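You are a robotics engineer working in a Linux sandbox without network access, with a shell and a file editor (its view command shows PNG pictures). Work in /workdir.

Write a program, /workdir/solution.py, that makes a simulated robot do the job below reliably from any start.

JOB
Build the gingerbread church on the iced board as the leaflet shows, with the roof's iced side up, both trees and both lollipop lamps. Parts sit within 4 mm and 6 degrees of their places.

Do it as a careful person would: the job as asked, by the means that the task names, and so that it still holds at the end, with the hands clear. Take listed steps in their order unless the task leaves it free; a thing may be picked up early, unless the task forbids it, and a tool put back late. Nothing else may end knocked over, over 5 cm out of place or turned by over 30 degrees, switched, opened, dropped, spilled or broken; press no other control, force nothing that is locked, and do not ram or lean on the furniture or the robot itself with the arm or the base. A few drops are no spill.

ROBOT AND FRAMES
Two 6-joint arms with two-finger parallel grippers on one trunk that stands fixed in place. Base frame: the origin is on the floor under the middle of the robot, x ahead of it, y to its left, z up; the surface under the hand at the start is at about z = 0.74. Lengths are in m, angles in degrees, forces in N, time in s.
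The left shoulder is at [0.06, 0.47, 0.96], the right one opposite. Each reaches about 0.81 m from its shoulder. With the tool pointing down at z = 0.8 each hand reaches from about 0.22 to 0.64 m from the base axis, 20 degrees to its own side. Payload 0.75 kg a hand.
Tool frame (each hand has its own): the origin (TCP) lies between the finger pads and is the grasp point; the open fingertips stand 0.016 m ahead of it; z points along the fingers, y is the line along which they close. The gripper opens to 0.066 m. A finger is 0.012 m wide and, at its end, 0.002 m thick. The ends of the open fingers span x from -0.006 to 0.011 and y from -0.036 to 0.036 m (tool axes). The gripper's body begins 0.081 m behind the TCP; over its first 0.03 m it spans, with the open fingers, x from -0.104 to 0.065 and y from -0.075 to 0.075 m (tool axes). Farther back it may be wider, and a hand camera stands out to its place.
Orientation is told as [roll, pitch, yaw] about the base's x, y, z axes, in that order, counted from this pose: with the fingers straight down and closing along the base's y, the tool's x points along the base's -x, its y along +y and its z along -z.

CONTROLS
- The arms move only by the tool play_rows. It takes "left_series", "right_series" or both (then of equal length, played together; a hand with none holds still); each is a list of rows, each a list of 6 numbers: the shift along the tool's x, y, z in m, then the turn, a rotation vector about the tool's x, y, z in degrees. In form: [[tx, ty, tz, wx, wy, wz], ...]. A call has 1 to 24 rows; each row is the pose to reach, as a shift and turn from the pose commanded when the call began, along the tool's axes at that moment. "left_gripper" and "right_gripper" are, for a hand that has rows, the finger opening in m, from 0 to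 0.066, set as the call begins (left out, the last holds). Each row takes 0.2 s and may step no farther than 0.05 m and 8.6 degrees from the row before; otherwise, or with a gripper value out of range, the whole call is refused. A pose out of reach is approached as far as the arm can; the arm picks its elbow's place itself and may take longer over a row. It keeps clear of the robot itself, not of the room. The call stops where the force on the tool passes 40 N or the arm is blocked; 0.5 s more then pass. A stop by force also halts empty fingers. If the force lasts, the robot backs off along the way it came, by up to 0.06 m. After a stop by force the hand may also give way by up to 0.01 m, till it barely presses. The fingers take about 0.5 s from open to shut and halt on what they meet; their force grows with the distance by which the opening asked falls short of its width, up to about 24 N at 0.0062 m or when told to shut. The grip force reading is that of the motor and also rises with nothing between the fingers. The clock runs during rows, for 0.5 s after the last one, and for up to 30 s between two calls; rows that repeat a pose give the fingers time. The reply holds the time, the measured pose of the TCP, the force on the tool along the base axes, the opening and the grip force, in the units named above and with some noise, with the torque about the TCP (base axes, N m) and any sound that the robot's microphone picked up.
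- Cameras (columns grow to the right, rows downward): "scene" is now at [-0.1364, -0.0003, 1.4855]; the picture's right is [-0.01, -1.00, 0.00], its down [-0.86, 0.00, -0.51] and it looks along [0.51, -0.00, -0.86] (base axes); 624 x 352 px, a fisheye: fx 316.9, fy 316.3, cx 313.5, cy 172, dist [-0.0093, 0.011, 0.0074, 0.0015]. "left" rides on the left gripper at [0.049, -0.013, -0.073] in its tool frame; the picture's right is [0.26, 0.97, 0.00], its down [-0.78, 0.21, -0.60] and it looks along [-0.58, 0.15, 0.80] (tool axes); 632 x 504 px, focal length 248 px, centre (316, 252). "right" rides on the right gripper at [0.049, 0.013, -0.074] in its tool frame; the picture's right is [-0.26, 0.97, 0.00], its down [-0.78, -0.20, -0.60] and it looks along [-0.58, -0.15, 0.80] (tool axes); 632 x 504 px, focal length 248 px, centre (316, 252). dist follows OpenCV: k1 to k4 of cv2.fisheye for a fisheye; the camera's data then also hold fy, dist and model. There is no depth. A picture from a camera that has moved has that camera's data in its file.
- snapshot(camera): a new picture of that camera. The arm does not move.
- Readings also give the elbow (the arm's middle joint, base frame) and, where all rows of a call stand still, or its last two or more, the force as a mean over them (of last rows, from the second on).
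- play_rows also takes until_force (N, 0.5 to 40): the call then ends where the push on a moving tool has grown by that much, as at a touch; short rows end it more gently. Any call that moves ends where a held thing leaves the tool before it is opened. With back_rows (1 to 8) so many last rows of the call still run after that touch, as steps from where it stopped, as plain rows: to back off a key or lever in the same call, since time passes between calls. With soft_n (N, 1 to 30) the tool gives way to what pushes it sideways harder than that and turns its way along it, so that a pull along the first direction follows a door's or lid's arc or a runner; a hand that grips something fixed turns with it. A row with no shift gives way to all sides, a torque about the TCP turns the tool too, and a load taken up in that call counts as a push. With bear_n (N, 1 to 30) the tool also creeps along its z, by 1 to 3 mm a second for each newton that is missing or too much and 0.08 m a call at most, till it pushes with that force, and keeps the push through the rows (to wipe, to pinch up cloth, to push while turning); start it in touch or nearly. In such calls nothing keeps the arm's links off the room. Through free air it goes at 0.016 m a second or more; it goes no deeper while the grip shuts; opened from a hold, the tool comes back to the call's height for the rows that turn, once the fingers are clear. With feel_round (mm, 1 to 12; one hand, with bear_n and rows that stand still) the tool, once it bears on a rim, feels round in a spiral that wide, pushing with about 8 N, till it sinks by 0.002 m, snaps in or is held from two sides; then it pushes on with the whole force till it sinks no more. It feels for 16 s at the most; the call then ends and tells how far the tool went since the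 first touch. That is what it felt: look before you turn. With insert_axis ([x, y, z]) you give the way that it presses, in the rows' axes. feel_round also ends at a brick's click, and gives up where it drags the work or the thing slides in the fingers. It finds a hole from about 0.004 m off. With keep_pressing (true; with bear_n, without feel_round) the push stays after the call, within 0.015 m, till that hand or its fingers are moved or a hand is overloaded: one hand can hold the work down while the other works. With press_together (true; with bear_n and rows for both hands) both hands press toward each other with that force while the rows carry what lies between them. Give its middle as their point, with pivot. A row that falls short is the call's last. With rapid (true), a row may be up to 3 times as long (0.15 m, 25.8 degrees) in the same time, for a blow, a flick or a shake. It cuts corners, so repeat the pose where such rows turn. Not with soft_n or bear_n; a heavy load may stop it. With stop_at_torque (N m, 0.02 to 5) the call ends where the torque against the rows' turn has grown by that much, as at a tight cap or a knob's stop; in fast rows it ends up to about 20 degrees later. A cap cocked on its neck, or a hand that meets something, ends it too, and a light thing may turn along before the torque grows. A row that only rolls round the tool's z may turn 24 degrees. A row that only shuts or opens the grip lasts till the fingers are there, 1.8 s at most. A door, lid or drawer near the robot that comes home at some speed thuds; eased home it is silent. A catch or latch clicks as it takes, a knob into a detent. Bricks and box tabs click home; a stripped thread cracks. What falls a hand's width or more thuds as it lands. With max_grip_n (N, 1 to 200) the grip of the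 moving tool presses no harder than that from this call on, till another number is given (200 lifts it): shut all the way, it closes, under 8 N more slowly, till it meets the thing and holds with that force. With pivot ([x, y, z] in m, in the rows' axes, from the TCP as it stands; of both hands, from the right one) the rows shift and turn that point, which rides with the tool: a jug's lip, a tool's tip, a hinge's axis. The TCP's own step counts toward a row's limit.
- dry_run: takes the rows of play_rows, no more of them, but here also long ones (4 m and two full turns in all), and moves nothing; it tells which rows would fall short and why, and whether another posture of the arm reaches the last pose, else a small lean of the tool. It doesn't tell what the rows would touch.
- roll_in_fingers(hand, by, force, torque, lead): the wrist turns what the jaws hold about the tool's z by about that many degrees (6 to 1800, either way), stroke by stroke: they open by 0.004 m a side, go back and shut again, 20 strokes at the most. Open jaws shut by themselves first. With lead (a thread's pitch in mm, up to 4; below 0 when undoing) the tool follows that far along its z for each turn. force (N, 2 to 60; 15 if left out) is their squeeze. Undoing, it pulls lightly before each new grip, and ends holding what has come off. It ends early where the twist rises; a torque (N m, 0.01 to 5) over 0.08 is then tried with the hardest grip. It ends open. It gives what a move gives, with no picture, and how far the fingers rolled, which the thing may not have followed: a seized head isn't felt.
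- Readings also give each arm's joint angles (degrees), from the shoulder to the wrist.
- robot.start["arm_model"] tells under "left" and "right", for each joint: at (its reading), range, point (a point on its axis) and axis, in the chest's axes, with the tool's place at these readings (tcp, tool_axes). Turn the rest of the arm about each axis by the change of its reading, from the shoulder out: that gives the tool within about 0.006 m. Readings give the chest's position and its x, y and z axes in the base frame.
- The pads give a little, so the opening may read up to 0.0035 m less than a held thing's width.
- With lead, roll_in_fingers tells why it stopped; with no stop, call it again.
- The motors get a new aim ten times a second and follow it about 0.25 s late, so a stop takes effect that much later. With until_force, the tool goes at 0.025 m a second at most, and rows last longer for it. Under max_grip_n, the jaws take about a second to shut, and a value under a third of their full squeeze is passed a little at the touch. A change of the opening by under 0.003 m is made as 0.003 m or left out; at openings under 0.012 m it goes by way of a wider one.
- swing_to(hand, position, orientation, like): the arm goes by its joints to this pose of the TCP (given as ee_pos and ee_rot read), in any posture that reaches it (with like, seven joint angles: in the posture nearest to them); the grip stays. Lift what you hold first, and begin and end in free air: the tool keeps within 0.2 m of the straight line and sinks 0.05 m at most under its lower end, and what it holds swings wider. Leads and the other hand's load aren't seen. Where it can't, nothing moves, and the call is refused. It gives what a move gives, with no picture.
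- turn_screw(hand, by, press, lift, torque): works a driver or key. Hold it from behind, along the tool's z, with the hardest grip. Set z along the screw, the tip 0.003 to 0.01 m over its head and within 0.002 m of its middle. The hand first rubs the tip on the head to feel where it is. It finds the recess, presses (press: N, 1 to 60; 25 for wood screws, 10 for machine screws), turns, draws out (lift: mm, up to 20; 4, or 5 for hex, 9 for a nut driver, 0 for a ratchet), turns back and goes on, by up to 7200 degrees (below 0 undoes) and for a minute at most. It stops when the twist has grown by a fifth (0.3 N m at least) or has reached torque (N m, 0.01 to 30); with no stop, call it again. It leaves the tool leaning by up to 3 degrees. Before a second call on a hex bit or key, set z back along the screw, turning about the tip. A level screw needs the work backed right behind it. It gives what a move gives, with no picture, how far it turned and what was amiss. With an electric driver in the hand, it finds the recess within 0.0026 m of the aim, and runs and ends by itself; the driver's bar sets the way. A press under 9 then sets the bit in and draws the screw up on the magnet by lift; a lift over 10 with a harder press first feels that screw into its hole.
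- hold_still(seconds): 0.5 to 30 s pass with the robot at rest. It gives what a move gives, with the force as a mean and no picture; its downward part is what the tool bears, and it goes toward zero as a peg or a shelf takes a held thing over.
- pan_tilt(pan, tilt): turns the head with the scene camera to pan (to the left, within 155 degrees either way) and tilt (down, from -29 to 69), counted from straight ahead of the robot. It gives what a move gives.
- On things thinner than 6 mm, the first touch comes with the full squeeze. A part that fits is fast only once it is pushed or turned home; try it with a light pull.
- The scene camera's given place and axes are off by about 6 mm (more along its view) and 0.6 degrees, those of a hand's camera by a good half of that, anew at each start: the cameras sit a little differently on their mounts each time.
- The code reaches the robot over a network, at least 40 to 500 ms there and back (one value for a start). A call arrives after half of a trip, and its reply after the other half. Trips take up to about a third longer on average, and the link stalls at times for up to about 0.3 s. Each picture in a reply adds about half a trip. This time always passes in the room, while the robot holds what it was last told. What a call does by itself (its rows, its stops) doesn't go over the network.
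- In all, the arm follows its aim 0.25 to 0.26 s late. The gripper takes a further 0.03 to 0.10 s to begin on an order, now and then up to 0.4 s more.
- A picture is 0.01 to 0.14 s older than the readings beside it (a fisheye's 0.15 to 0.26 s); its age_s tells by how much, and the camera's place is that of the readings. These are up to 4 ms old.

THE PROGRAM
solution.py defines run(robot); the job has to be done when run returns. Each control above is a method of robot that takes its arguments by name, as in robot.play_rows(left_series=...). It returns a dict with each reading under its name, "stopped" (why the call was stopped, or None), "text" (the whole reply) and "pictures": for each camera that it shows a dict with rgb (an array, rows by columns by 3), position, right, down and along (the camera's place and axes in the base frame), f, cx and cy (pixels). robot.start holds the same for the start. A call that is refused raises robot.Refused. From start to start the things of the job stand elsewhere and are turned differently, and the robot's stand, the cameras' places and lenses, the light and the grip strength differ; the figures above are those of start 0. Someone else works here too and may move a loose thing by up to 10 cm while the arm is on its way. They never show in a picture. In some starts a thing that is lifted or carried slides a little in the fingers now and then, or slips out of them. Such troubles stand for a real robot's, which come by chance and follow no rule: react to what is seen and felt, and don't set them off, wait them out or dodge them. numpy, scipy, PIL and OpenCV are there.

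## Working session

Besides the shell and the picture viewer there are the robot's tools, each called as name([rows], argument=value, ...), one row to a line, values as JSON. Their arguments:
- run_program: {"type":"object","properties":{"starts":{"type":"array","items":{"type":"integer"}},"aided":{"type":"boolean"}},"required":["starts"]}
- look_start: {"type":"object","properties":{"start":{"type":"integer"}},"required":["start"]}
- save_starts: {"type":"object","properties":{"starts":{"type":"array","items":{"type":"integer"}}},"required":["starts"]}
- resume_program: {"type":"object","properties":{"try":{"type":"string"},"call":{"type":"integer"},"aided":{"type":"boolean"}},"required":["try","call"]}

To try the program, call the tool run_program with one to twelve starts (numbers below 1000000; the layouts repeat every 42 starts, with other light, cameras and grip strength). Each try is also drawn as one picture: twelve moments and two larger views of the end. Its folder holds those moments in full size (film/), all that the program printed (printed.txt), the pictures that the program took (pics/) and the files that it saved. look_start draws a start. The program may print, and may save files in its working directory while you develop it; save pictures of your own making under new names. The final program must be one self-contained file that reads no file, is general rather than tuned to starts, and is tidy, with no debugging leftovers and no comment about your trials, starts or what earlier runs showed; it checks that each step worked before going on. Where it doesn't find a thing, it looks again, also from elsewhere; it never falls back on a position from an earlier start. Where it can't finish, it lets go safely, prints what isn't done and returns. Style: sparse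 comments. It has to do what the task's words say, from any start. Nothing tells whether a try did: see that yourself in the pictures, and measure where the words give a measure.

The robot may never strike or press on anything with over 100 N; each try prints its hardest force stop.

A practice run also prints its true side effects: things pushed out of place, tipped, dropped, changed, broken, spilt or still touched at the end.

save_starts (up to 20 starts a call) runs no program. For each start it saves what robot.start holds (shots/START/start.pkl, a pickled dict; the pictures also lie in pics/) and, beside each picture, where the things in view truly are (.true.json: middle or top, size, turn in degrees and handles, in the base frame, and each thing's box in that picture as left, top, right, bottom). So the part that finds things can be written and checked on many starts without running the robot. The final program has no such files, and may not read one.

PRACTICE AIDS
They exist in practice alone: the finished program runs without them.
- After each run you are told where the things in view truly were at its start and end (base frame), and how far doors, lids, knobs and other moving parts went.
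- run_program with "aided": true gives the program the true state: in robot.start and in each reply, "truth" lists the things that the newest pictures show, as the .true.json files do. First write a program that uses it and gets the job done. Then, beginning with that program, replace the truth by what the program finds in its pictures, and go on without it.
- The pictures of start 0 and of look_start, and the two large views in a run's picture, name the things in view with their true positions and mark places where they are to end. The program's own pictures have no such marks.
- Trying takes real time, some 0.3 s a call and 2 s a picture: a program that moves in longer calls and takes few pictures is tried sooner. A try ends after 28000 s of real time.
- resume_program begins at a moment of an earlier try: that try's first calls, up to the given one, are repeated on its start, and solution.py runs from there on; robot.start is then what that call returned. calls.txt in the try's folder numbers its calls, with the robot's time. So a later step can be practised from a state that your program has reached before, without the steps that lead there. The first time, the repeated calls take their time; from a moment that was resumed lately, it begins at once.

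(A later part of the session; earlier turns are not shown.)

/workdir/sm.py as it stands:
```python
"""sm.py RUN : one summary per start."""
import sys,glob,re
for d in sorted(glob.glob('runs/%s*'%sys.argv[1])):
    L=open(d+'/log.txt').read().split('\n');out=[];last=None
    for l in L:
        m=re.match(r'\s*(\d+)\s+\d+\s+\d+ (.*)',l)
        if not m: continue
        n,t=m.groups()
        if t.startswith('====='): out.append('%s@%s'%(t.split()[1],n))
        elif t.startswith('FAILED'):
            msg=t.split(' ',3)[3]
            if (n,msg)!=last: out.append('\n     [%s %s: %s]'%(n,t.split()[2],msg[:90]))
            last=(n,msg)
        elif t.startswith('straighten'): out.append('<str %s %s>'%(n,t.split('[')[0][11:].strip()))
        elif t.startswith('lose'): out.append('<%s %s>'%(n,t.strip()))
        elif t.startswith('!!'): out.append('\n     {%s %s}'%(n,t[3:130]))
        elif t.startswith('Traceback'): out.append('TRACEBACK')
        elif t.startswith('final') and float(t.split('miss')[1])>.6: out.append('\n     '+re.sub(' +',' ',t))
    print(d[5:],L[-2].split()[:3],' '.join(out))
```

run_program(starts=[1,2,5,11,19,27,32,35], aided=true)

```text
start 1: the program ran to its end; ended at 1373 s after 418 calls; force stops 0; side effects: none; picture: runs/032_start1/film.png
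truly, at the start (base frame, m): iced cake board middle [0.439, 0.123, 0.751], turned -90.0 degrees; gingerbread gable middle [0.51, 0.53, 0.804], turned 0.0 degrees; nave wall middle [0.51, 0.396, 0.781], turned 0.0 degrees; roof panel middle [0.34, 0.53, 0.785], turned 0.0 degrees; tower wall middle [0.545, -0.066, 0.81], turned 0.0 degrees; tower wall middle [0.544, -0.2, 0.81], turned 0.0 degrees; cookie tree half middle [0.43, -0.066, 0.779], turned 0.0 degrees; cookie tree half middle [0.429, -0.2, 0.785], turned 0.0 degrees; lollipop middle [0.439, 0.579, 0.749], turned 52.0 degrees; gingerbread gable middle [0.51, 0.464, 0.804], turned 0.0 degrees; nave wall middle [0.51, 0.33, 0.781], turned 0.0 degrees; roof panel middle [0.34, 0.464, 0.785], turned 0.0 degrees; tower wall middle [0.545, -0.132, 0.81], turned 0.0 degrees; tower wall middle [0.544, -0.266, 0.81], turned 0.0 degrees; cookie tree half middle [0.43, -0.132, 0.779], turned 0.0 degrees; cookie tree half middle [0.429, -0.266, 0.785], turned 0.0 degrees
truly, at the end (base frame, m): iced cake board middle [0.36, 0.124, 0.751], turned -90.0 degrees; gingerbread gable middle [0.39, 0.024, 0.806], turned -180.0 degrees; nave wall middle [0.35, 0.078, 0.783], turned -90.0 degrees; roof panel middle [0.34, 0.53, 0.785], turned 0.0 degrees; tower wall middle [0.391, 0.157, 0.809], turned -179.0 degrees; tower wall middle [0.494, 0.186, 0.749], turned 31.0 degrees; cookie tree half middle [0.43, -0.066, 0.779], turned 0.0 degrees; cookie tree half middle [0.429, -0.2, 0.785], turned 0.0 degrees; lollipop middle [0.439, 0.579, 0.749], turned 52.0 degrees; gingerbread gable middle [0.39, 0.132, 0.806], turned 0.0 degrees; nave wall middle [0.43, 0.079, 0.783], turned 90.0 degrees; roof panel middle [0.34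, 0.464, 0.785], turned 0.0 degrees; tower wall middle [0.39, 0.183, 0.802], turned -179.0 degrees; tower wall middle [0.544, -0.266, 0.81], turned 0.0 degrees; cookie tree half middle [0.43, -0.132, 0.779], turned 0.0 degrees; cookie tree half middle [0.429, -0.266, 0.785], turned 0.0 degrees
Trying again: things do not look as expected around the held upper tower wall
Trying again: the right arm stopped: out of reach
Trying again: the lower tower wall was not found
Trying again: the lower tower wall was not found
Giving up: the lower tower wall could not be put in its place
Not done: lower tower wall is not in its place.
Not done: lower tower wall is not in its place.
Not done: upper tower wall is not in its place.
Not done: upper tower wall is not in its place.
Not done: roof panel is not in its place.
Not done: roof panel is not in its place.
Not done: cap is not in its place.
Not done: candy cane is not in its place.
Not done: spire is not in its place.
Not done: cross is not in its place.
Not done: lower tree half is not in its place.
Not done: lower tree half is not in its place.
Not done: upper tree half is not in its place.
Not done: upper tree half is not in its place.
Not done: lollipop is not in its place.
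Not done: lollipop is not in its place.
calls 418 real 1358 s cpu 307

start 2: the program ran to its end; ended at 2629 s after 824 calls; force stops 0; side effects: none; picture: runs/032_start2/film.png
truly, at the start (base frame, m): iced cake board middle [0.505, 0.03, 0.751], turned -90.0 degrees; gingerbread gable middle [0.56, 0.43, 0.804], turned 0.0 degrees; nave wall middle [0.56, 0.296, 0.781], turned 0.0 degrees; roof panel middle [0.39, 0.43, 0.785], turned 0.0 degrees; tower wall middle [0.6, -0.166, 0.81], turned 7.0 degrees; tower wall middle [0.616, -0.299, 0.81], turned 7.0 degrees; cookie tree half middle [0.486, -0.18, 0.779], turned 7.0 degrees; cookie tree half middle [0.502, -0.313, 0.785], turned 7.0 degrees; lollipop middle [0.442, 0.216, 0.757], turned 159.0 degrees; gingerbread gable middle [0.56, 0.364, 0.804], turned 0.0 degrees; nave wall middle [0.56, 0.23, 0.781], turned 0.0 degrees; roof panel middle [0.39, 0.364, 0.785], turned 0.0 degrees; tower wall middle [0.608, -0.232, 0.81], turned 7.0 degrees; tower wall middle [0.624, -0.365, 0.81], turned 7.0 degrees; cookie tree half middle [0.494, -0.245, 0.779], turned 7.0 degrees; cookie tree half middle [0.51, -0.378, 0.785], turned 7.0 degrees
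truly, at the end (base frame, m): iced cake board middle [0.397, 0.032, 0.751], turned -89.0 degrees; gingerbread gable middle [0.429, -0.067, 0.806], turned -179.0 degrees; nave wall middle [0.388, -0.013, 0.783], turned -89.0 degrees; roof panel middle [0.399, -0.013, 0.836], turned -89.0 degrees; tower wall middle [0.427, 0.088, 0.812], turned 1.0 degrees; tower wall middle [0.446, 0.109, 0.812], turned 92.0 degrees; cookie tree half middle [0.33, 0.011, 0.781], turned 91.0 degrees; nave wall middle [0.468, -0.012, 0.783], turned -89.0 degrees; roof panel middle [0.458, -0.011, 0.836], turned 91.0 degrees; tower wall middle [0.426, 0.129, 0.812], turned 1.0 degrees; tower wall middle [0.407, 0.108, 0.812], turned 91.0 degrees; cookie tree half middle [0.331, -0.068, 0.781], turned -89.0 degrees; cookie tree half middle [0.33, -0.068, 0.787], turned -179.0 degrees; lollipop middle [0.326, 0.14, 0.784], turned 32.0 degrees; peppermint stick middle [0.428, -0.012, 0.868], turned 91.0 degrees; tower cap middle [0.427, 0.107, 0.878], turned -89.0 degrees
calls 824 real 2013 s cpu 408

start 5: the program ran to its end; ended at 3736 s after 1268 calls; force stops 0; side effects: church roof on the floor; picture: runs/032_start5/film.png
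truly, at the start (base frame, m): iced cake board middle [0.36, 0.137, 0.751], turned 93.0 degrees; gingerbread gable middle [0.46, 0.53, 0.804], turned 0.0 degrees; nave wall middle [0.46, 0.396, 0.781], turned 0.0 degrees; roof panel middle [0.29, 0.53, 0.785], turned 0.0 degrees; tower wall middle [0.484, -0.073, 0.81], turned -3.0 degrees; tower wall middle [0.478, -0.207, 0.81], turned -3.0 degrees; cookie tree half middle [0.369, -0.068, 0.779], turned -3.0 degrees; cookie tree half middle [0.363, -0.202, 0.785], turned -3.0 degrees; lollipop middle [0.25, 0.33, 0.782], turned -90.0 degrees; gingerbread gable middle [0.46, 0.464, 0.804], turned 0.0 degrees; nave wall middle [0.46, 0.33, 0.781], turned 0.0 degrees; roof panel middle [0.29, 0.464, 0.785], turned 0.0 degrees; tower wall middle [0.481, -0.139, 0.81], turned -3.0 degrees; tower wall middle [0.474, -0.273, 0.81], turned -3.0 degrees; cookie tree half middle [0.366, -0.134, 0.779], turned -3.0 degrees; cookie tree half middle [0.36, -0.267, 0.785], turned -3.0 degrees
truly, at the end (base frame, m): iced cake board middle [0.359, 0.136, 0.751], turned 93.0 degrees; gingerbread gable middle [0.323, 0.236, 0.806], turned -178.0 degrees; nave wall middle [0.366, 0.181, 0.783], turned 93.0 degrees; roof panel middle [0.391, 0.202, 0.803], turned 90.0 degrees; tower wall middle [0.332, 0.079, 0.812], turned 2.0 degrees; tower wall middle [0.314, 0.058, 0.812], turned -87.0 degrees; cookie tree half middle [0.427, 0.16, 0.781], turned -87.0 degrees; cookie tree half middle [0.427, 0.161, 0.787], turned -179.0 degrees; lollipop middle [0.25, 0.33, 0.782], turned -90.0 degrees; gingerbread gable middle [0.329, 0.124, 0.806], turned -178.0 degrees; nave wall middle [0.285, 0.178, 0.783], turned 93.0 degrees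; tower wall middle [0.334, 0.038, 0.812], turned 3.0 degrees; cookie tree half middle [0.423, 0.236, 0.781], turned 93.0 degrees; cookie tree half middle [0.423, 0.236, 0.787], turned -161.0 degrees; lollipop middle [0.289, 0.323, 0.757], turned -37.0 degrees; peppermint stick middle [0.393, 0.208, 0.762], turned 92.0 degrees
Trying again: the left arm stopped: out of reach
Trying again: the right arm stopped: stopped in row 22 (right hand): the held thing left the tool; the commanded pose is now the measured one
Trying again: the left arm stopped: out of reach
Trying again: the fingers missed the candy cane
Trying again: the fingers missed the candy cane
Trying again: the nave wall was not found
Trying again: no way to carry the gable
Trying again: no free way for the left arm
Trying again: no free way for the left arm
Trying again: no free way for the left arm
Trying again: no free way for the left arm
Trying again: no free way for the left arm
Trying again: no free way for the left arm
Giving up: the gable could not be put in its place
Not done: gable is not in its place.
Not done: nave wall is not in its place.
Not done: roof panel sits askew.
Not done: roof panel is not in its place.
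Not done: candy cane is not in its place.
Not done: upper tree half is not in its place.
Not done: lollipop is not in its place.
Not done: lollipop is not in its place.
calls 1268 real 3073 s cpu 948

start 11: the program ran to its end; ended at 1194 s after 368 calls; force stops 0; side effects: none; picture: runs/032_start11/film.png
truly, at the start (base frame, m): iced cake board middle [0.517, -0.059, 0.751], turned -90.0 degrees; gingerbread gable middle [0.56, 0.33, 0.804], turned 0.0 degrees; nave wall middle [0.56, 0.196, 0.781], turned 0.0 degrees; roof panel middle [0.39, 0.33, 0.785], turned 0.0 degrees; tower wall middle [0.595, -0.27, 0.81], turned 0.0 degrees; tower wall middle [0.595, -0.404, 0.81], turned 0.0 degrees; cookie tree half middle [0.48, -0.27, 0.779], turned 0.0 degrees; cookie tree half middle [0.48, -0.404, 0.785], turned 0.0 degrees; lollipop middle [0.382, 0.228, 0.757], turned -55.0 degrees; gingerbread gable middle [0.56, 0.264, 0.804], turned 0.0 degrees; nave wall middle [0.56, 0.13, 0.781], turned 0.0 degrees; roof panel middle [0.39, 0.264, 0.785], turned 0.0 degrees; tower wall middle [0.595, -0.336, 0.81], turned 0.0 degrees; tower wall middle [0.595, -0.47, 0.81], turned 0.0 degrees; cookie tree half middle [0.48, -0.336, 0.779], turned 0.0 degrees; cookie tree half middle [0.48, -0.47, 0.785], turned 0.0 degrees
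truly, at the end (base frame, m): iced cake board middle [0.389, -0.087, 0.751], turned -88.0 degrees; gingerbread gable middle [0.551, 0.362, 0.758], turned -62.0 degrees; nave wall middle [0.56, 0.196, 0.781], turned 0.0 degrees; roof panel middle [0.398, 0.33, 0.785], turned 0.0 degrees; tower wall middle [0.595, -0.27, 0.81], turned 0.0 degrees; tower wall middle [0.595, -0.404, 0.81], turned 0.0 degrees; cookie tree half middle [0.48, -0.27, 0.779], turned 0.0 degrees; cookie tree half middle [0.48, -0.404, 0.785], turned 0.0 degrees; lollipop middle [0.383, 0.226, 0.757], turned -55.0 degrees; gingerbread gable middle [0.421, -0.13, 0.76], turned -178.0 degrees; nave wall middle [0.56, 0.13, 0.781], turned 0.0 degrees; roof panel middle [0.39, 0.264, 0.785], turned 0.0 degrees; tower wall middle [0.595, -0.336, 0.81], turned 0.0 degrees; tower wall middle [0.595, -0.47, 0.81], turned 0.0 degrees; cookie tree half middle [0.48, -0.336, 0.779], turned 0.0 degrees; cookie tree half middle [0.48, -0.47, 0.785], turned 0.0 degrees
Trying again: things do not look as expected around the held gable
Trying again: things do not look as expected around the held gable
Trying again: things do not look as expected around the held gable
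Trying again: things do not look as expected around the held gable
Trying again: things do not look as expected around the held gable
Trying again: things do not look as expected around the held gable
Trying again: things do not look as expected around the held gable
Giving up: the gable could not be put in its place
Not done: gable is not in its place.
Not done: gable is not in its place.
Not done: nave wall is not in its place.
Not done: nave wall is not in its place.
Not done: lower tower wall is not in its place.
Not done: lower tower wall is not in its place.
Not done: upper tower wall is not in its place.
Not done: upper tower wall is not in its place.
Not done: roof panel is not in its place.
Not done: roof panel is not in its place.
Not done: cap is not in its place.
Not done: candy cane is not in its place.
Not done: spire is not in its place.
Not done: cross is not in its place.
Not done: lower tree half is not in its place.
Not done: lower tree half is not in its place.
Not done: upper tree half is not in its place.
Not done: upper tree half is not in its place.
Not done: lollipop is not in its place.
Not done: lollipop is not in its place.
calls 368 real 1245 s cpu 295

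start 19: the program ran to its end; ended at 1789 s after 565 calls; force stops 0; side effects: none; picture: runs/032_start19/film.png
truly, at the start (base frame, m): iced cake board middle [0.421, 0.118, 0.751], turned -177.0 degrees; gingerbread gable middle [0.46, 0.53, 0.804], turned 0.0 degrees; nave wall middle [0.46, 0.396, 0.781], turned 0.0 degrees; roof panel middle [0.29, 0.53, 0.785], turned 0.0 degrees; tower wall middle [0.511, -0.063, 0.81], turned 0.0 degrees; tower wall middle [0.511, -0.197, 0.81], turned 0.0 degrees; cookie tree half middle [0.396, -0.062, 0.779], turned 0.0 degrees; cookie tree half middle [0.396, -0.196, 0.785], turned 0.0 degrees; lollipop middle [0.275, 0.368, 0.757], turned 87.0 degrees; gingerbread gable middle [0.46, 0.464, 0.804], turned 0.0 degrees; nave wall middle [0.46, 0.33, 0.781], turned 0.0 degrees; roof panel middle [0.29, 0.464, 0.785], turned 0.0 degrees; tower wall middle [0.511, -0.129, 0.81], turned 0.0 degrees; tower wall middle [0.511, -0.263, 0.81], turned 0.0 degrees; cookie tree half middle [0.396, -0.128, 0.779], turned 0.0 degrees; cookie tree half middle [0.396, -0.262, 0.785], turned 0.0 degrees
truly, at the end (base frame, m): iced cake board middle [0.355, 0.117, 0.751], turned -176.0 degrees; gingerbread gable middle [0.258, 0.08, 0.806], turned -86.0 degrees; nave wall middle [0.31, 0.124, 0.783], turned -176.0 degrees; roof panel middle [0.29, 0.53, 0.785], turned 0.0 degrees; tower wall middle [0.412, 0.09, 0.812], turned 94.0 degrees; tower wall middle [0.434, 0.071, 0.812], turned -176.0 degrees; cookie tree half middle [0.396, -0.062, 0.779], turned 0.0 degrees; cookie tree half middle [0.396, -0.196, 0.785], turned 0.0 degrees; lollipop middle [0.275, 0.368, 0.757], turned 87.0 degrees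; gingerbread gable middle [0.369, 0.088, 0.806], turned -85.0 degrees; roof panel middle [0.314, 0.054, 0.836], turned 4.0 degrees; tower wall middle [0.452, 0.093, 0.812], turned 94.0 degrees; tower wall middle [0.431, 0.112, 0.812], turned -176.0 degrees; cookie tree half middle [0.396, -0.128, 0.779], turned 0.0 degrees; cookie tree half middle [0.396, -0.262, 0.785], turned 0.0 degrees; lollipop middle [0.349, 0.307, 0.751], turned 158.0 degrees
Trying again: the nave wall was not found
Trying again: the nave wall was not found
Trying again: the right arm stopped: out of reach
Giving up: the nave wall could not be put in its place
Not done: nave wall is not in its place.
Not done: roof panel is not in its place.
Not done: cap is not in its place.
Not done: candy cane is not in its place.
Not done: spire is not in its place.
Not done: cross is not in its place.
Not done: lower tree half is not in its place.
Not done: lower tree half is not in its place.
Not done: upper tree half is not in its place.
Not done: upper tree half is not in its place.
Not done: lollipop is not in its place.
Not done: lollipop is not in its place.
calls 565 real 1472 s cpu 314

start 27: the program ran to its end; ended at 2003 s after 614 calls; force stops 0; side effects: none; picture: runs/032_start27/film.png
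truly, at the start (base frame, m): iced cake board middle [0.46, 0.077, 0.751], turned 173.0 degrees; gingerbread gable middle [0.56, 0.48, 0.804], turned 0.0 degrees; nave wall middle [0.56, 0.346, 0.781], turned 0.0 degrees; roof panel middle [0.39, 0.48, 0.785], turned 0.0 degrees; tower wall middle [0.595, -0.126, 0.81], turned 0.0 degrees; tower wall middle [0.595, -0.26, 0.81], turned 0.0 degrees; cookie tree half middle [0.48, -0.125, 0.779], turned 0.0 degrees; cookie tree half middle [0.48, -0.259, 0.785], turned 0.0 degrees; lollipop middle [0.368, 0.272, 0.757], turned 115.0 degrees; gingerbread gable middle [0.56, 0.414, 0.804], turned 0.0 degrees; nave wall middle [0.56, 0.28, 0.781], turned 0.0 degrees; roof panel middle [0.39, 0.414, 0.785], turned 0.0 degrees; tower wall middle [0.595, -0.192, 0.81], turned 0.0 degrees; tower wall middle [0.595, -0.326, 0.81], turned 0.0 degrees; cookie tree half middle [0.48, -0.191, 0.779], turned 0.0 degrees; cookie tree half middle [0.48, -0.325, 0.785], turned 0.0 degrees
truly, at the end (base frame, m): iced cake board middle [0.429, 0.079, 0.751], turned 175.0 degrees; gingerbread gable middle [0.327, 0.059, 0.806], turned -95.0 degrees; nave wall middle [0.385, 0.094, 0.783], turned 174.0 degrees; roof panel middle [0.383, 0.084, 0.836], turned 175.0 degrees; tower wall middle [0.482, 0.044, 0.812], turned 85.0 degrees; tower wall middle [0.501, 0.021, 0.812], turned 173.0 degrees; cookie tree half middle [0.48, -0.125, 0.779], turned 0.0 degrees; cookie tree half middle [0.48, -0.259, 0.785], turned 0.0 degrees; lollipop middle [0.369, 0.27, 0.757], turned 115.0 degrees; gingerbread gable middle [0.436, 0.049, 0.806], turned -95.0 degrees; roof panel middle [0.378, 0.025, 0.836], turned -5.0 degrees; tower wall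 middle [0.522, 0.04, 0.812], turned 85.0 degrees; tower wall middle [0.504, 0.061, 0.812], turned 172.0 degrees; cookie tree half middle [0.48, -0.191, 0.779], turned 0.0 degrees; cookie tree half middle [0.48, -0.325, 0.785], turned 0.0 degrees; lollipop middle [0.363, 0.518, 0.757], turned -30.0 degrees
Trying again: the nave wall was not found
Trying again: the nave wall was not found
Trying again: the nave wall was not found
Giving up: the nave wall could not be put in its place
Not done: nave wall is not in its place.
Not done: cap is not in its place.
Not done: candy cane is not in its place.
Not done: spire is not in its place.
Not done: cross is not in its place.
Not done: lower tree half is not in its place.
Not done: lower tree half is not in its place.
Not done: upper tree half is not in its place.
Not done: upper tree half is not in its place.
Not done: lollipop is not in its place.
Not done: lollipop is not in its place.
calls 614 real 1496 s cpu 311

start 32: the program ran to its end; ended at 2012 s after 680 calls; force stops 0; side effects: none; picture: runs/032_start32/film.png
truly, at the start (base frame, m): iced cake board middle [0.36, 0.102, 0.751], turned -175.0 degrees; gingerbread gable middle [0.46, 0.53, 0.804], turned 0.0 degrees; nave wall middle [0.46, 0.396, 0.781], turned 0.0 degrees; roof panel middle [0.29, 0.53, 0.785], turned 0.0 degrees; tower wall middle [0.495, -0.07, 0.81], turned 0.0 degrees; tower wall middle [0.495, -0.204, 0.81], turned 0.0 degrees; cookie tree half middle [0.38, -0.07, 0.779], turned 0.0 degrees; cookie tree half middle [0.38, -0.204, 0.785], turned 0.0 degrees; lollipop middle [0.25, 0.298, 0.757], turned 124.0 degrees; gingerbread gable middle [0.46, 0.464, 0.804], turned 0.0 degrees; nave wall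 middle [0.46, 0.33, 0.781], turned 0.0 degrees; roof panel middle [0.29, 0.464, 0.785], turned 0.0 degrees; tower wall middle [0.495, -0.136, 0.81], turned 0.0 degrees; tower wall middle [0.495, -0.27, 0.81], turned 0.0 degrees; cookie tree half middle [0.38, -0.136, 0.779], turned 0.0 degrees; cookie tree half middle [0.38, -0.27, 0.785], turned 0.0 degrees
truly, at the end (base frame, m): iced cake board middle [0.36, 0.102, 0.751], turned -175.0 degrees; gingerbread gable middle [0.263, 0.063, 0.806], turned -85.0 degrees; nave wall middle [0.314, 0.108, 0.783], turned -175.0 degrees; roof panel middle [0.29, 0.53, 0.785], turned 0.0 degrees; tower wall middle [0.417, 0.077, 0.812], turned 96.0 degrees; tower wall middle [0.439, 0.058, 0.812], turned -175.0 degrees; cookie tree half middle [0.38, -0.07, 0.779], turned 0.0 degrees; cookie tree half middle [0.38, -0.204, 0.785], turned 0.0 degrees; lollipop middle [0.25, 0.298, 0.757], turned 124.0 degrees; gingerbread gable middle [0.373, 0.073, 0.806], turned -84.0 degrees; roof panel middle [0.32, 0.038, 0.836], turned 5.0 degrees; tower wall middle [0.457, 0.08, 0.812], turned 95.0 degrees; tower wall middle [0.436, 0.097, 0.812], turned -175.0 degrees; cookie tree half middle [0.38, -0.136, 0.779], turned 0.0 degrees; cookie tree half middle [0.38, -0.27, 0.785], turned 0.0 degrees; lollipop middle [0.291, 0.359, 0.757], turned -118.0 degrees
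Trying again: the nave wall was not found
Trying again: the nave wall was not found
Trying again: the nave wall was not found
Giving up: the nave wall could not be put in its place
Not done: nave wall is not in its place.
Not done: roof panel is not in its place.
Not done: cap is not in its place.
Not done: candy cane is not in its place.
Not done: spire is not in its place.
Not done: cross is not in its place.
Not done: lower tree half is not in its place.
Not done: lower tree half is not in its place.
Not done: upper tree half is not in its place.
Not done: upper tree half is not in its place.
Not done: lollipop is not in its place.
Not done: lollipop is not in its place.
calls 680 real 1691 s cpu 407

start 35: the program ran to its end; ended at 1342 s after 439 calls; force stops 0; side effects: none; picture: runs/032_start35/film.png
truly, at the start (base frame, m): iced cake board middle [0.409, 0.14, 0.751], turned -90.0 degrees; gingerbread gable middle [0.46, 0.53, 0.804], turned 0.0 degrees; nave wall middle [0.46, 0.396, 0.781], turned 0.0 degrees; roof panel middle [0.29, 0.53, 0.785], turned 0.0 degrees; tower wall middle [0.482, -0.058, 0.81], turned -1.0 degrees; tower wall middle [0.481, -0.192, 0.81], turned -1.0 degrees; cookie tree half middle [0.367, -0.057, 0.779], turned -1.0 degrees; cookie tree half middle [0.366, -0.191, 0.785], turned -1.0 degrees; lollipop middle [0.25, 0.33, 0.782], turned -90.0 degrees; gingerbread gable middle [0.46, 0.464, 0.804], turned 0.0 degrees; nave wall middle [0.46, 0.33, 0.781], turned 0.0 degrees; roof panel middle [0.29, 0.464, 0.785], turned 0.0 degrees; tower wall middle [0.481, -0.124, 0.81], turned -1.0 degrees; tower wall middle [0.48, -0.258, 0.81], turned -1.0 degrees; cookie tree half middle [0.366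, -0.123, 0.779], turned -1.0 degrees; cookie tree half middle [0.365, -0.257, 0.785], turned -1.0 degrees
truly, at the end (base frame, m): iced cake board middle [0.353, 0.141, 0.751], turned -90.0 degrees; gingerbread gable middle [0.382, 0.04, 0.806], turned 180.0 degrees; nave wall middle [0.342, 0.095, 0.783], turned -90.0 degrees; roof panel middle [0.29, 0.53, 0.785], turned 0.0 degrees; tower wall middle [0.384, 0.173, 0.809], turned 0.0 degrees; tower wall middle [0.409, 0.4, 0.757], turned 169.0 degrees; cookie tree half middle [0.367, -0.057, 0.779], turned -1.0 degrees; cookie tree half middle [0.366, -0.191, 0.785], turned -1.0 degrees; lollipop middle [0.25, 0.33, 0.782], turned -90.0 degrees; gingerbread gable middle [0.383, 0.148, 0.806], turned 0.0 degrees; nave wall middle [0.423, 0.095, 0.783], turned 90.0 degrees; roof panel middle [0.29, 0.464, 0.785], turned 0.0 degrees; tower wall middle [0.384, 0.199, 0.801], turned 180.0 degrees; tower wall middle [0.48, -0.258, 0.81], turned -1.0 degrees; cookie tree half middle [0.366, -0.123, 0.779], turned -1.0 degrees; cookie tree half middle [0.365, -0.257, 0.785], turned -1.0 degrees
Trying again: things do not look as expected around the held upper tower wall
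Trying again: the lower tower wall was not found
Trying again: the lower tower wall was not found
Trying again: the lower tower wall was not found
Giving up: the lower tower wall could not be put in its place
Not done: lower tower wall is not in its place.
Not done: lower tower wall is not in its place.
Not done: upper tower wall is not in its place.
Not done: upper tower wall is not in its place.
Not done: roof panel is not in its place.
Not done: roof panel is not in its place.
Not done: cap is not in its place.
Not done: candy cane is not in its place.
Not done: spire is not in its place.
Not done: cross is not in its place.
Not done: lower tree half is not in its place.
Not done: lower tree half is not in its place.
Not done: upper tree half is not in its place.
Not done: upper tree half is not in its place.
Not done: lollipop is not in its place.
Not done: lollipop is not in its place.
calls 439 real 1403 s cpu 323
```

```bash
cd /workdir; python3 sm.py 032
```

```text
032_start1 ['418', '1372', '1358'] 0@46 1@69 2@91 3@117 4@142 5@180 6@223 
     [267 measure_held: things do not look as expected around the held upper tower wall] 
     [268 seat: things do not look as expected around the held upper tower wall] <279 lose lower tower wall> <285 lose lower tower wall> 4@285 
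     {322 play_rows None None ["right hand out of reach, approached as far as the arm can: row 15 (row 15: the arm would meet the robot's} 
     [323 search: the right arm stopped: out of reach] 4@325 
     [364 search: the lower tower wall was not found] 4@365 
     [408 search: the lower tower wall was not found] <410 lose upper tower wall>
032_start11 ['368', '1193', '1245'] 
     [36 close_on: the board is not where it was] 0@59 
     [78 measure_held: things do not look as expected around the held gable] 0@80 
     [111 measure_held: things do not look as expected around the held gable] 0@115 0@164 
     [188 measure_held: things do not look as expected around the held gable] <200 lose gable> 0@200 
     [208 measure_held: things do not look as expected around the held gable] 0@235 
     [270 measure_held: things do not look as expected around the held gable] 
     [271 seat: things do not look as expected around the held gable] 0@288 
     [305 measure_held: things do not look as expected around the held gable] 
     [306 seat: things do not look as expected around the held gable] 0@322 
     [354 measure_held: things do not look as expected around the held gable] 
     [355 seat: things do not look as expected around the held gable] <359 lose gable>
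032_start19 ['565', '1788', '1472'] 0@46 1@69 2@94 3@122 4@150 5@174 6@195 7@236 8@278 <str 321 roof panel> <str 347 roof panel> <str 368 roof panel> <376 lose nave wall> 2@379 
     [461 search: the nave wall was not found] 2@462 
     [555 search: the nave wall was not found] 2@557 
     {559 play_rows None None ["right hand out of reach, approached as far as the arm can: row 4 (row 4: the arm would meet the robot's b} 
     [560 search: the right arm stopped: out of reach]
032_start2 ['824', '2627', '2013'] 0@48 1@72 2@108 3@136 4@165 5@187 6@229 7@267 8@293 9@316 10@339 11@366 12@394 13@426 14@518 <str 573 roof panel> <str 598 roof panel> 15@602 16@634 17@664 18@693 19@732 <str 802 spire>
032_start27 ['614', '2000', '1496'] 0@49 1@72 2@95 3@120 4@145 5@170 6@198 7@240 8@281 9@311 <358 lose nave wall> 3@358 
     [432 search: the nave wall was not found] 3@433 
     [525 search: the nave wall was not found] 3@526 
     [610 search: the nave wall was not found]
032_start32 ['680', '2012', '1691'] 0@39 1@63 2@90 3@117 4@148 5@184 6@212 7@258 8@301 <str 347 roof panel> <357 lose nave wall> <str 377 roof panel> <str 404 roof panel> 2@406 
     [495 search: the nave wall was not found] 2@496 
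     [585 search: the nave wall was not found] 2@587 
     [675 search: the nave wall was not found]
032_start35 ['439', '1342', '1403'] 0@46 1@69 2@91 3@118 4@145 5@167 6@209 
     [253 measure_held: things do not look as expected around the held upper tower wall] 
     [254 seat: things do not look as expected around the held upper tower wall] <266 lose lower tower wall> <272 lose lower tower wall> 4@272 
     [326 search: the lower tower wall was not found] 4@327 
     [375 search: the lower tower wall was not found] 4@378 
     [427 search: the lower tower wall was not found] <430 lose upper tower wall>
032_start5 ['1268', '3736', '3073'] 0@34 1@58 2@80 <str 131 nave wall> 3@134 <str 182 nave wall> 4@185 5@211 6@232 7@264 8@295 <str 339 roof panel> 9@342 
     {348 play_rows None None ["left hand out of reach, approached as far as the arm can: row 3 (row 3: the arm would meet the robot's bo} 
     [349 line: the left arm stopped: out of reach] 9@351 <str 409 roof panel> 10@412 11@446 12@473 
     {485 play_rows stopped in row 22 (right hand): the held thing left the tool; the commanded pose is now the measured one None ['heard} 
     [486 carry: the right arm stopped: stopped in row 22 (right hand): the held thing left the tool; the c] <486 lose spire> 12@487 13@538 <str 569 roof panel> <str 570 roof panel> <str 582 spire> <str 606 cross> 14@609 15@645 <str 727 cross> <str 744 spire> <str 777 cross> 16@780 17@825 <874 lose nave wall> <str 924 candy cane> 3@931 
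     {964 play_rows None None ["left hand out of reach, approached as far as the arm can: row 13 (row 13: the arm would meet the robot's } 
     [965 search: the left arm stopped: out of reach] 
     [988 close_on: the fingers missed the candy cane] <str 1030 roof panel> <str 1061 gable> 
     [1094 close_on: the fingers missed the candy cane] <1111 lose upper tree half> 3@1111 
     [1191 search: the nave wall was not found] <str 1204 roof panel> 0@1226 
     [1226 plan: no way to carry the gable] 0@1247 
     [1260 carry: no free way for the left arm] <1260 lose gable> 
     final 8 roof panel [ 4.6 3.1 -1.8 mm 0.3 -0.2 -0.1 deg] miss 1.42 
     final 10 cap [ -2.3 -0.9 0.8 mm 0.3 0.2 0.3 deg] miss 0.66 
     final 12 spire [ -2.3 -0.1 1.6 mm 0.1 0.2 0.0 deg] miss 0.69 
     final 13 cross [ -2.9 0.1 1.5 mm 0.4 0.1 -1.2 deg] miss 0.81
```

```bash
cd /workdir && wc -l src/*.py
```

```text
   279 src/a_base.py
   120 src/b_shapes.py
   163 src/c_edges.py
    60 src/d_kin.py
   215 src/e_world.py
   148 src/f_hand.py
    92 src/g_routes.py
   186 src/h_sight.py
   284 src/i_plan.py
   397 src/j_work.py
  1944 total
```

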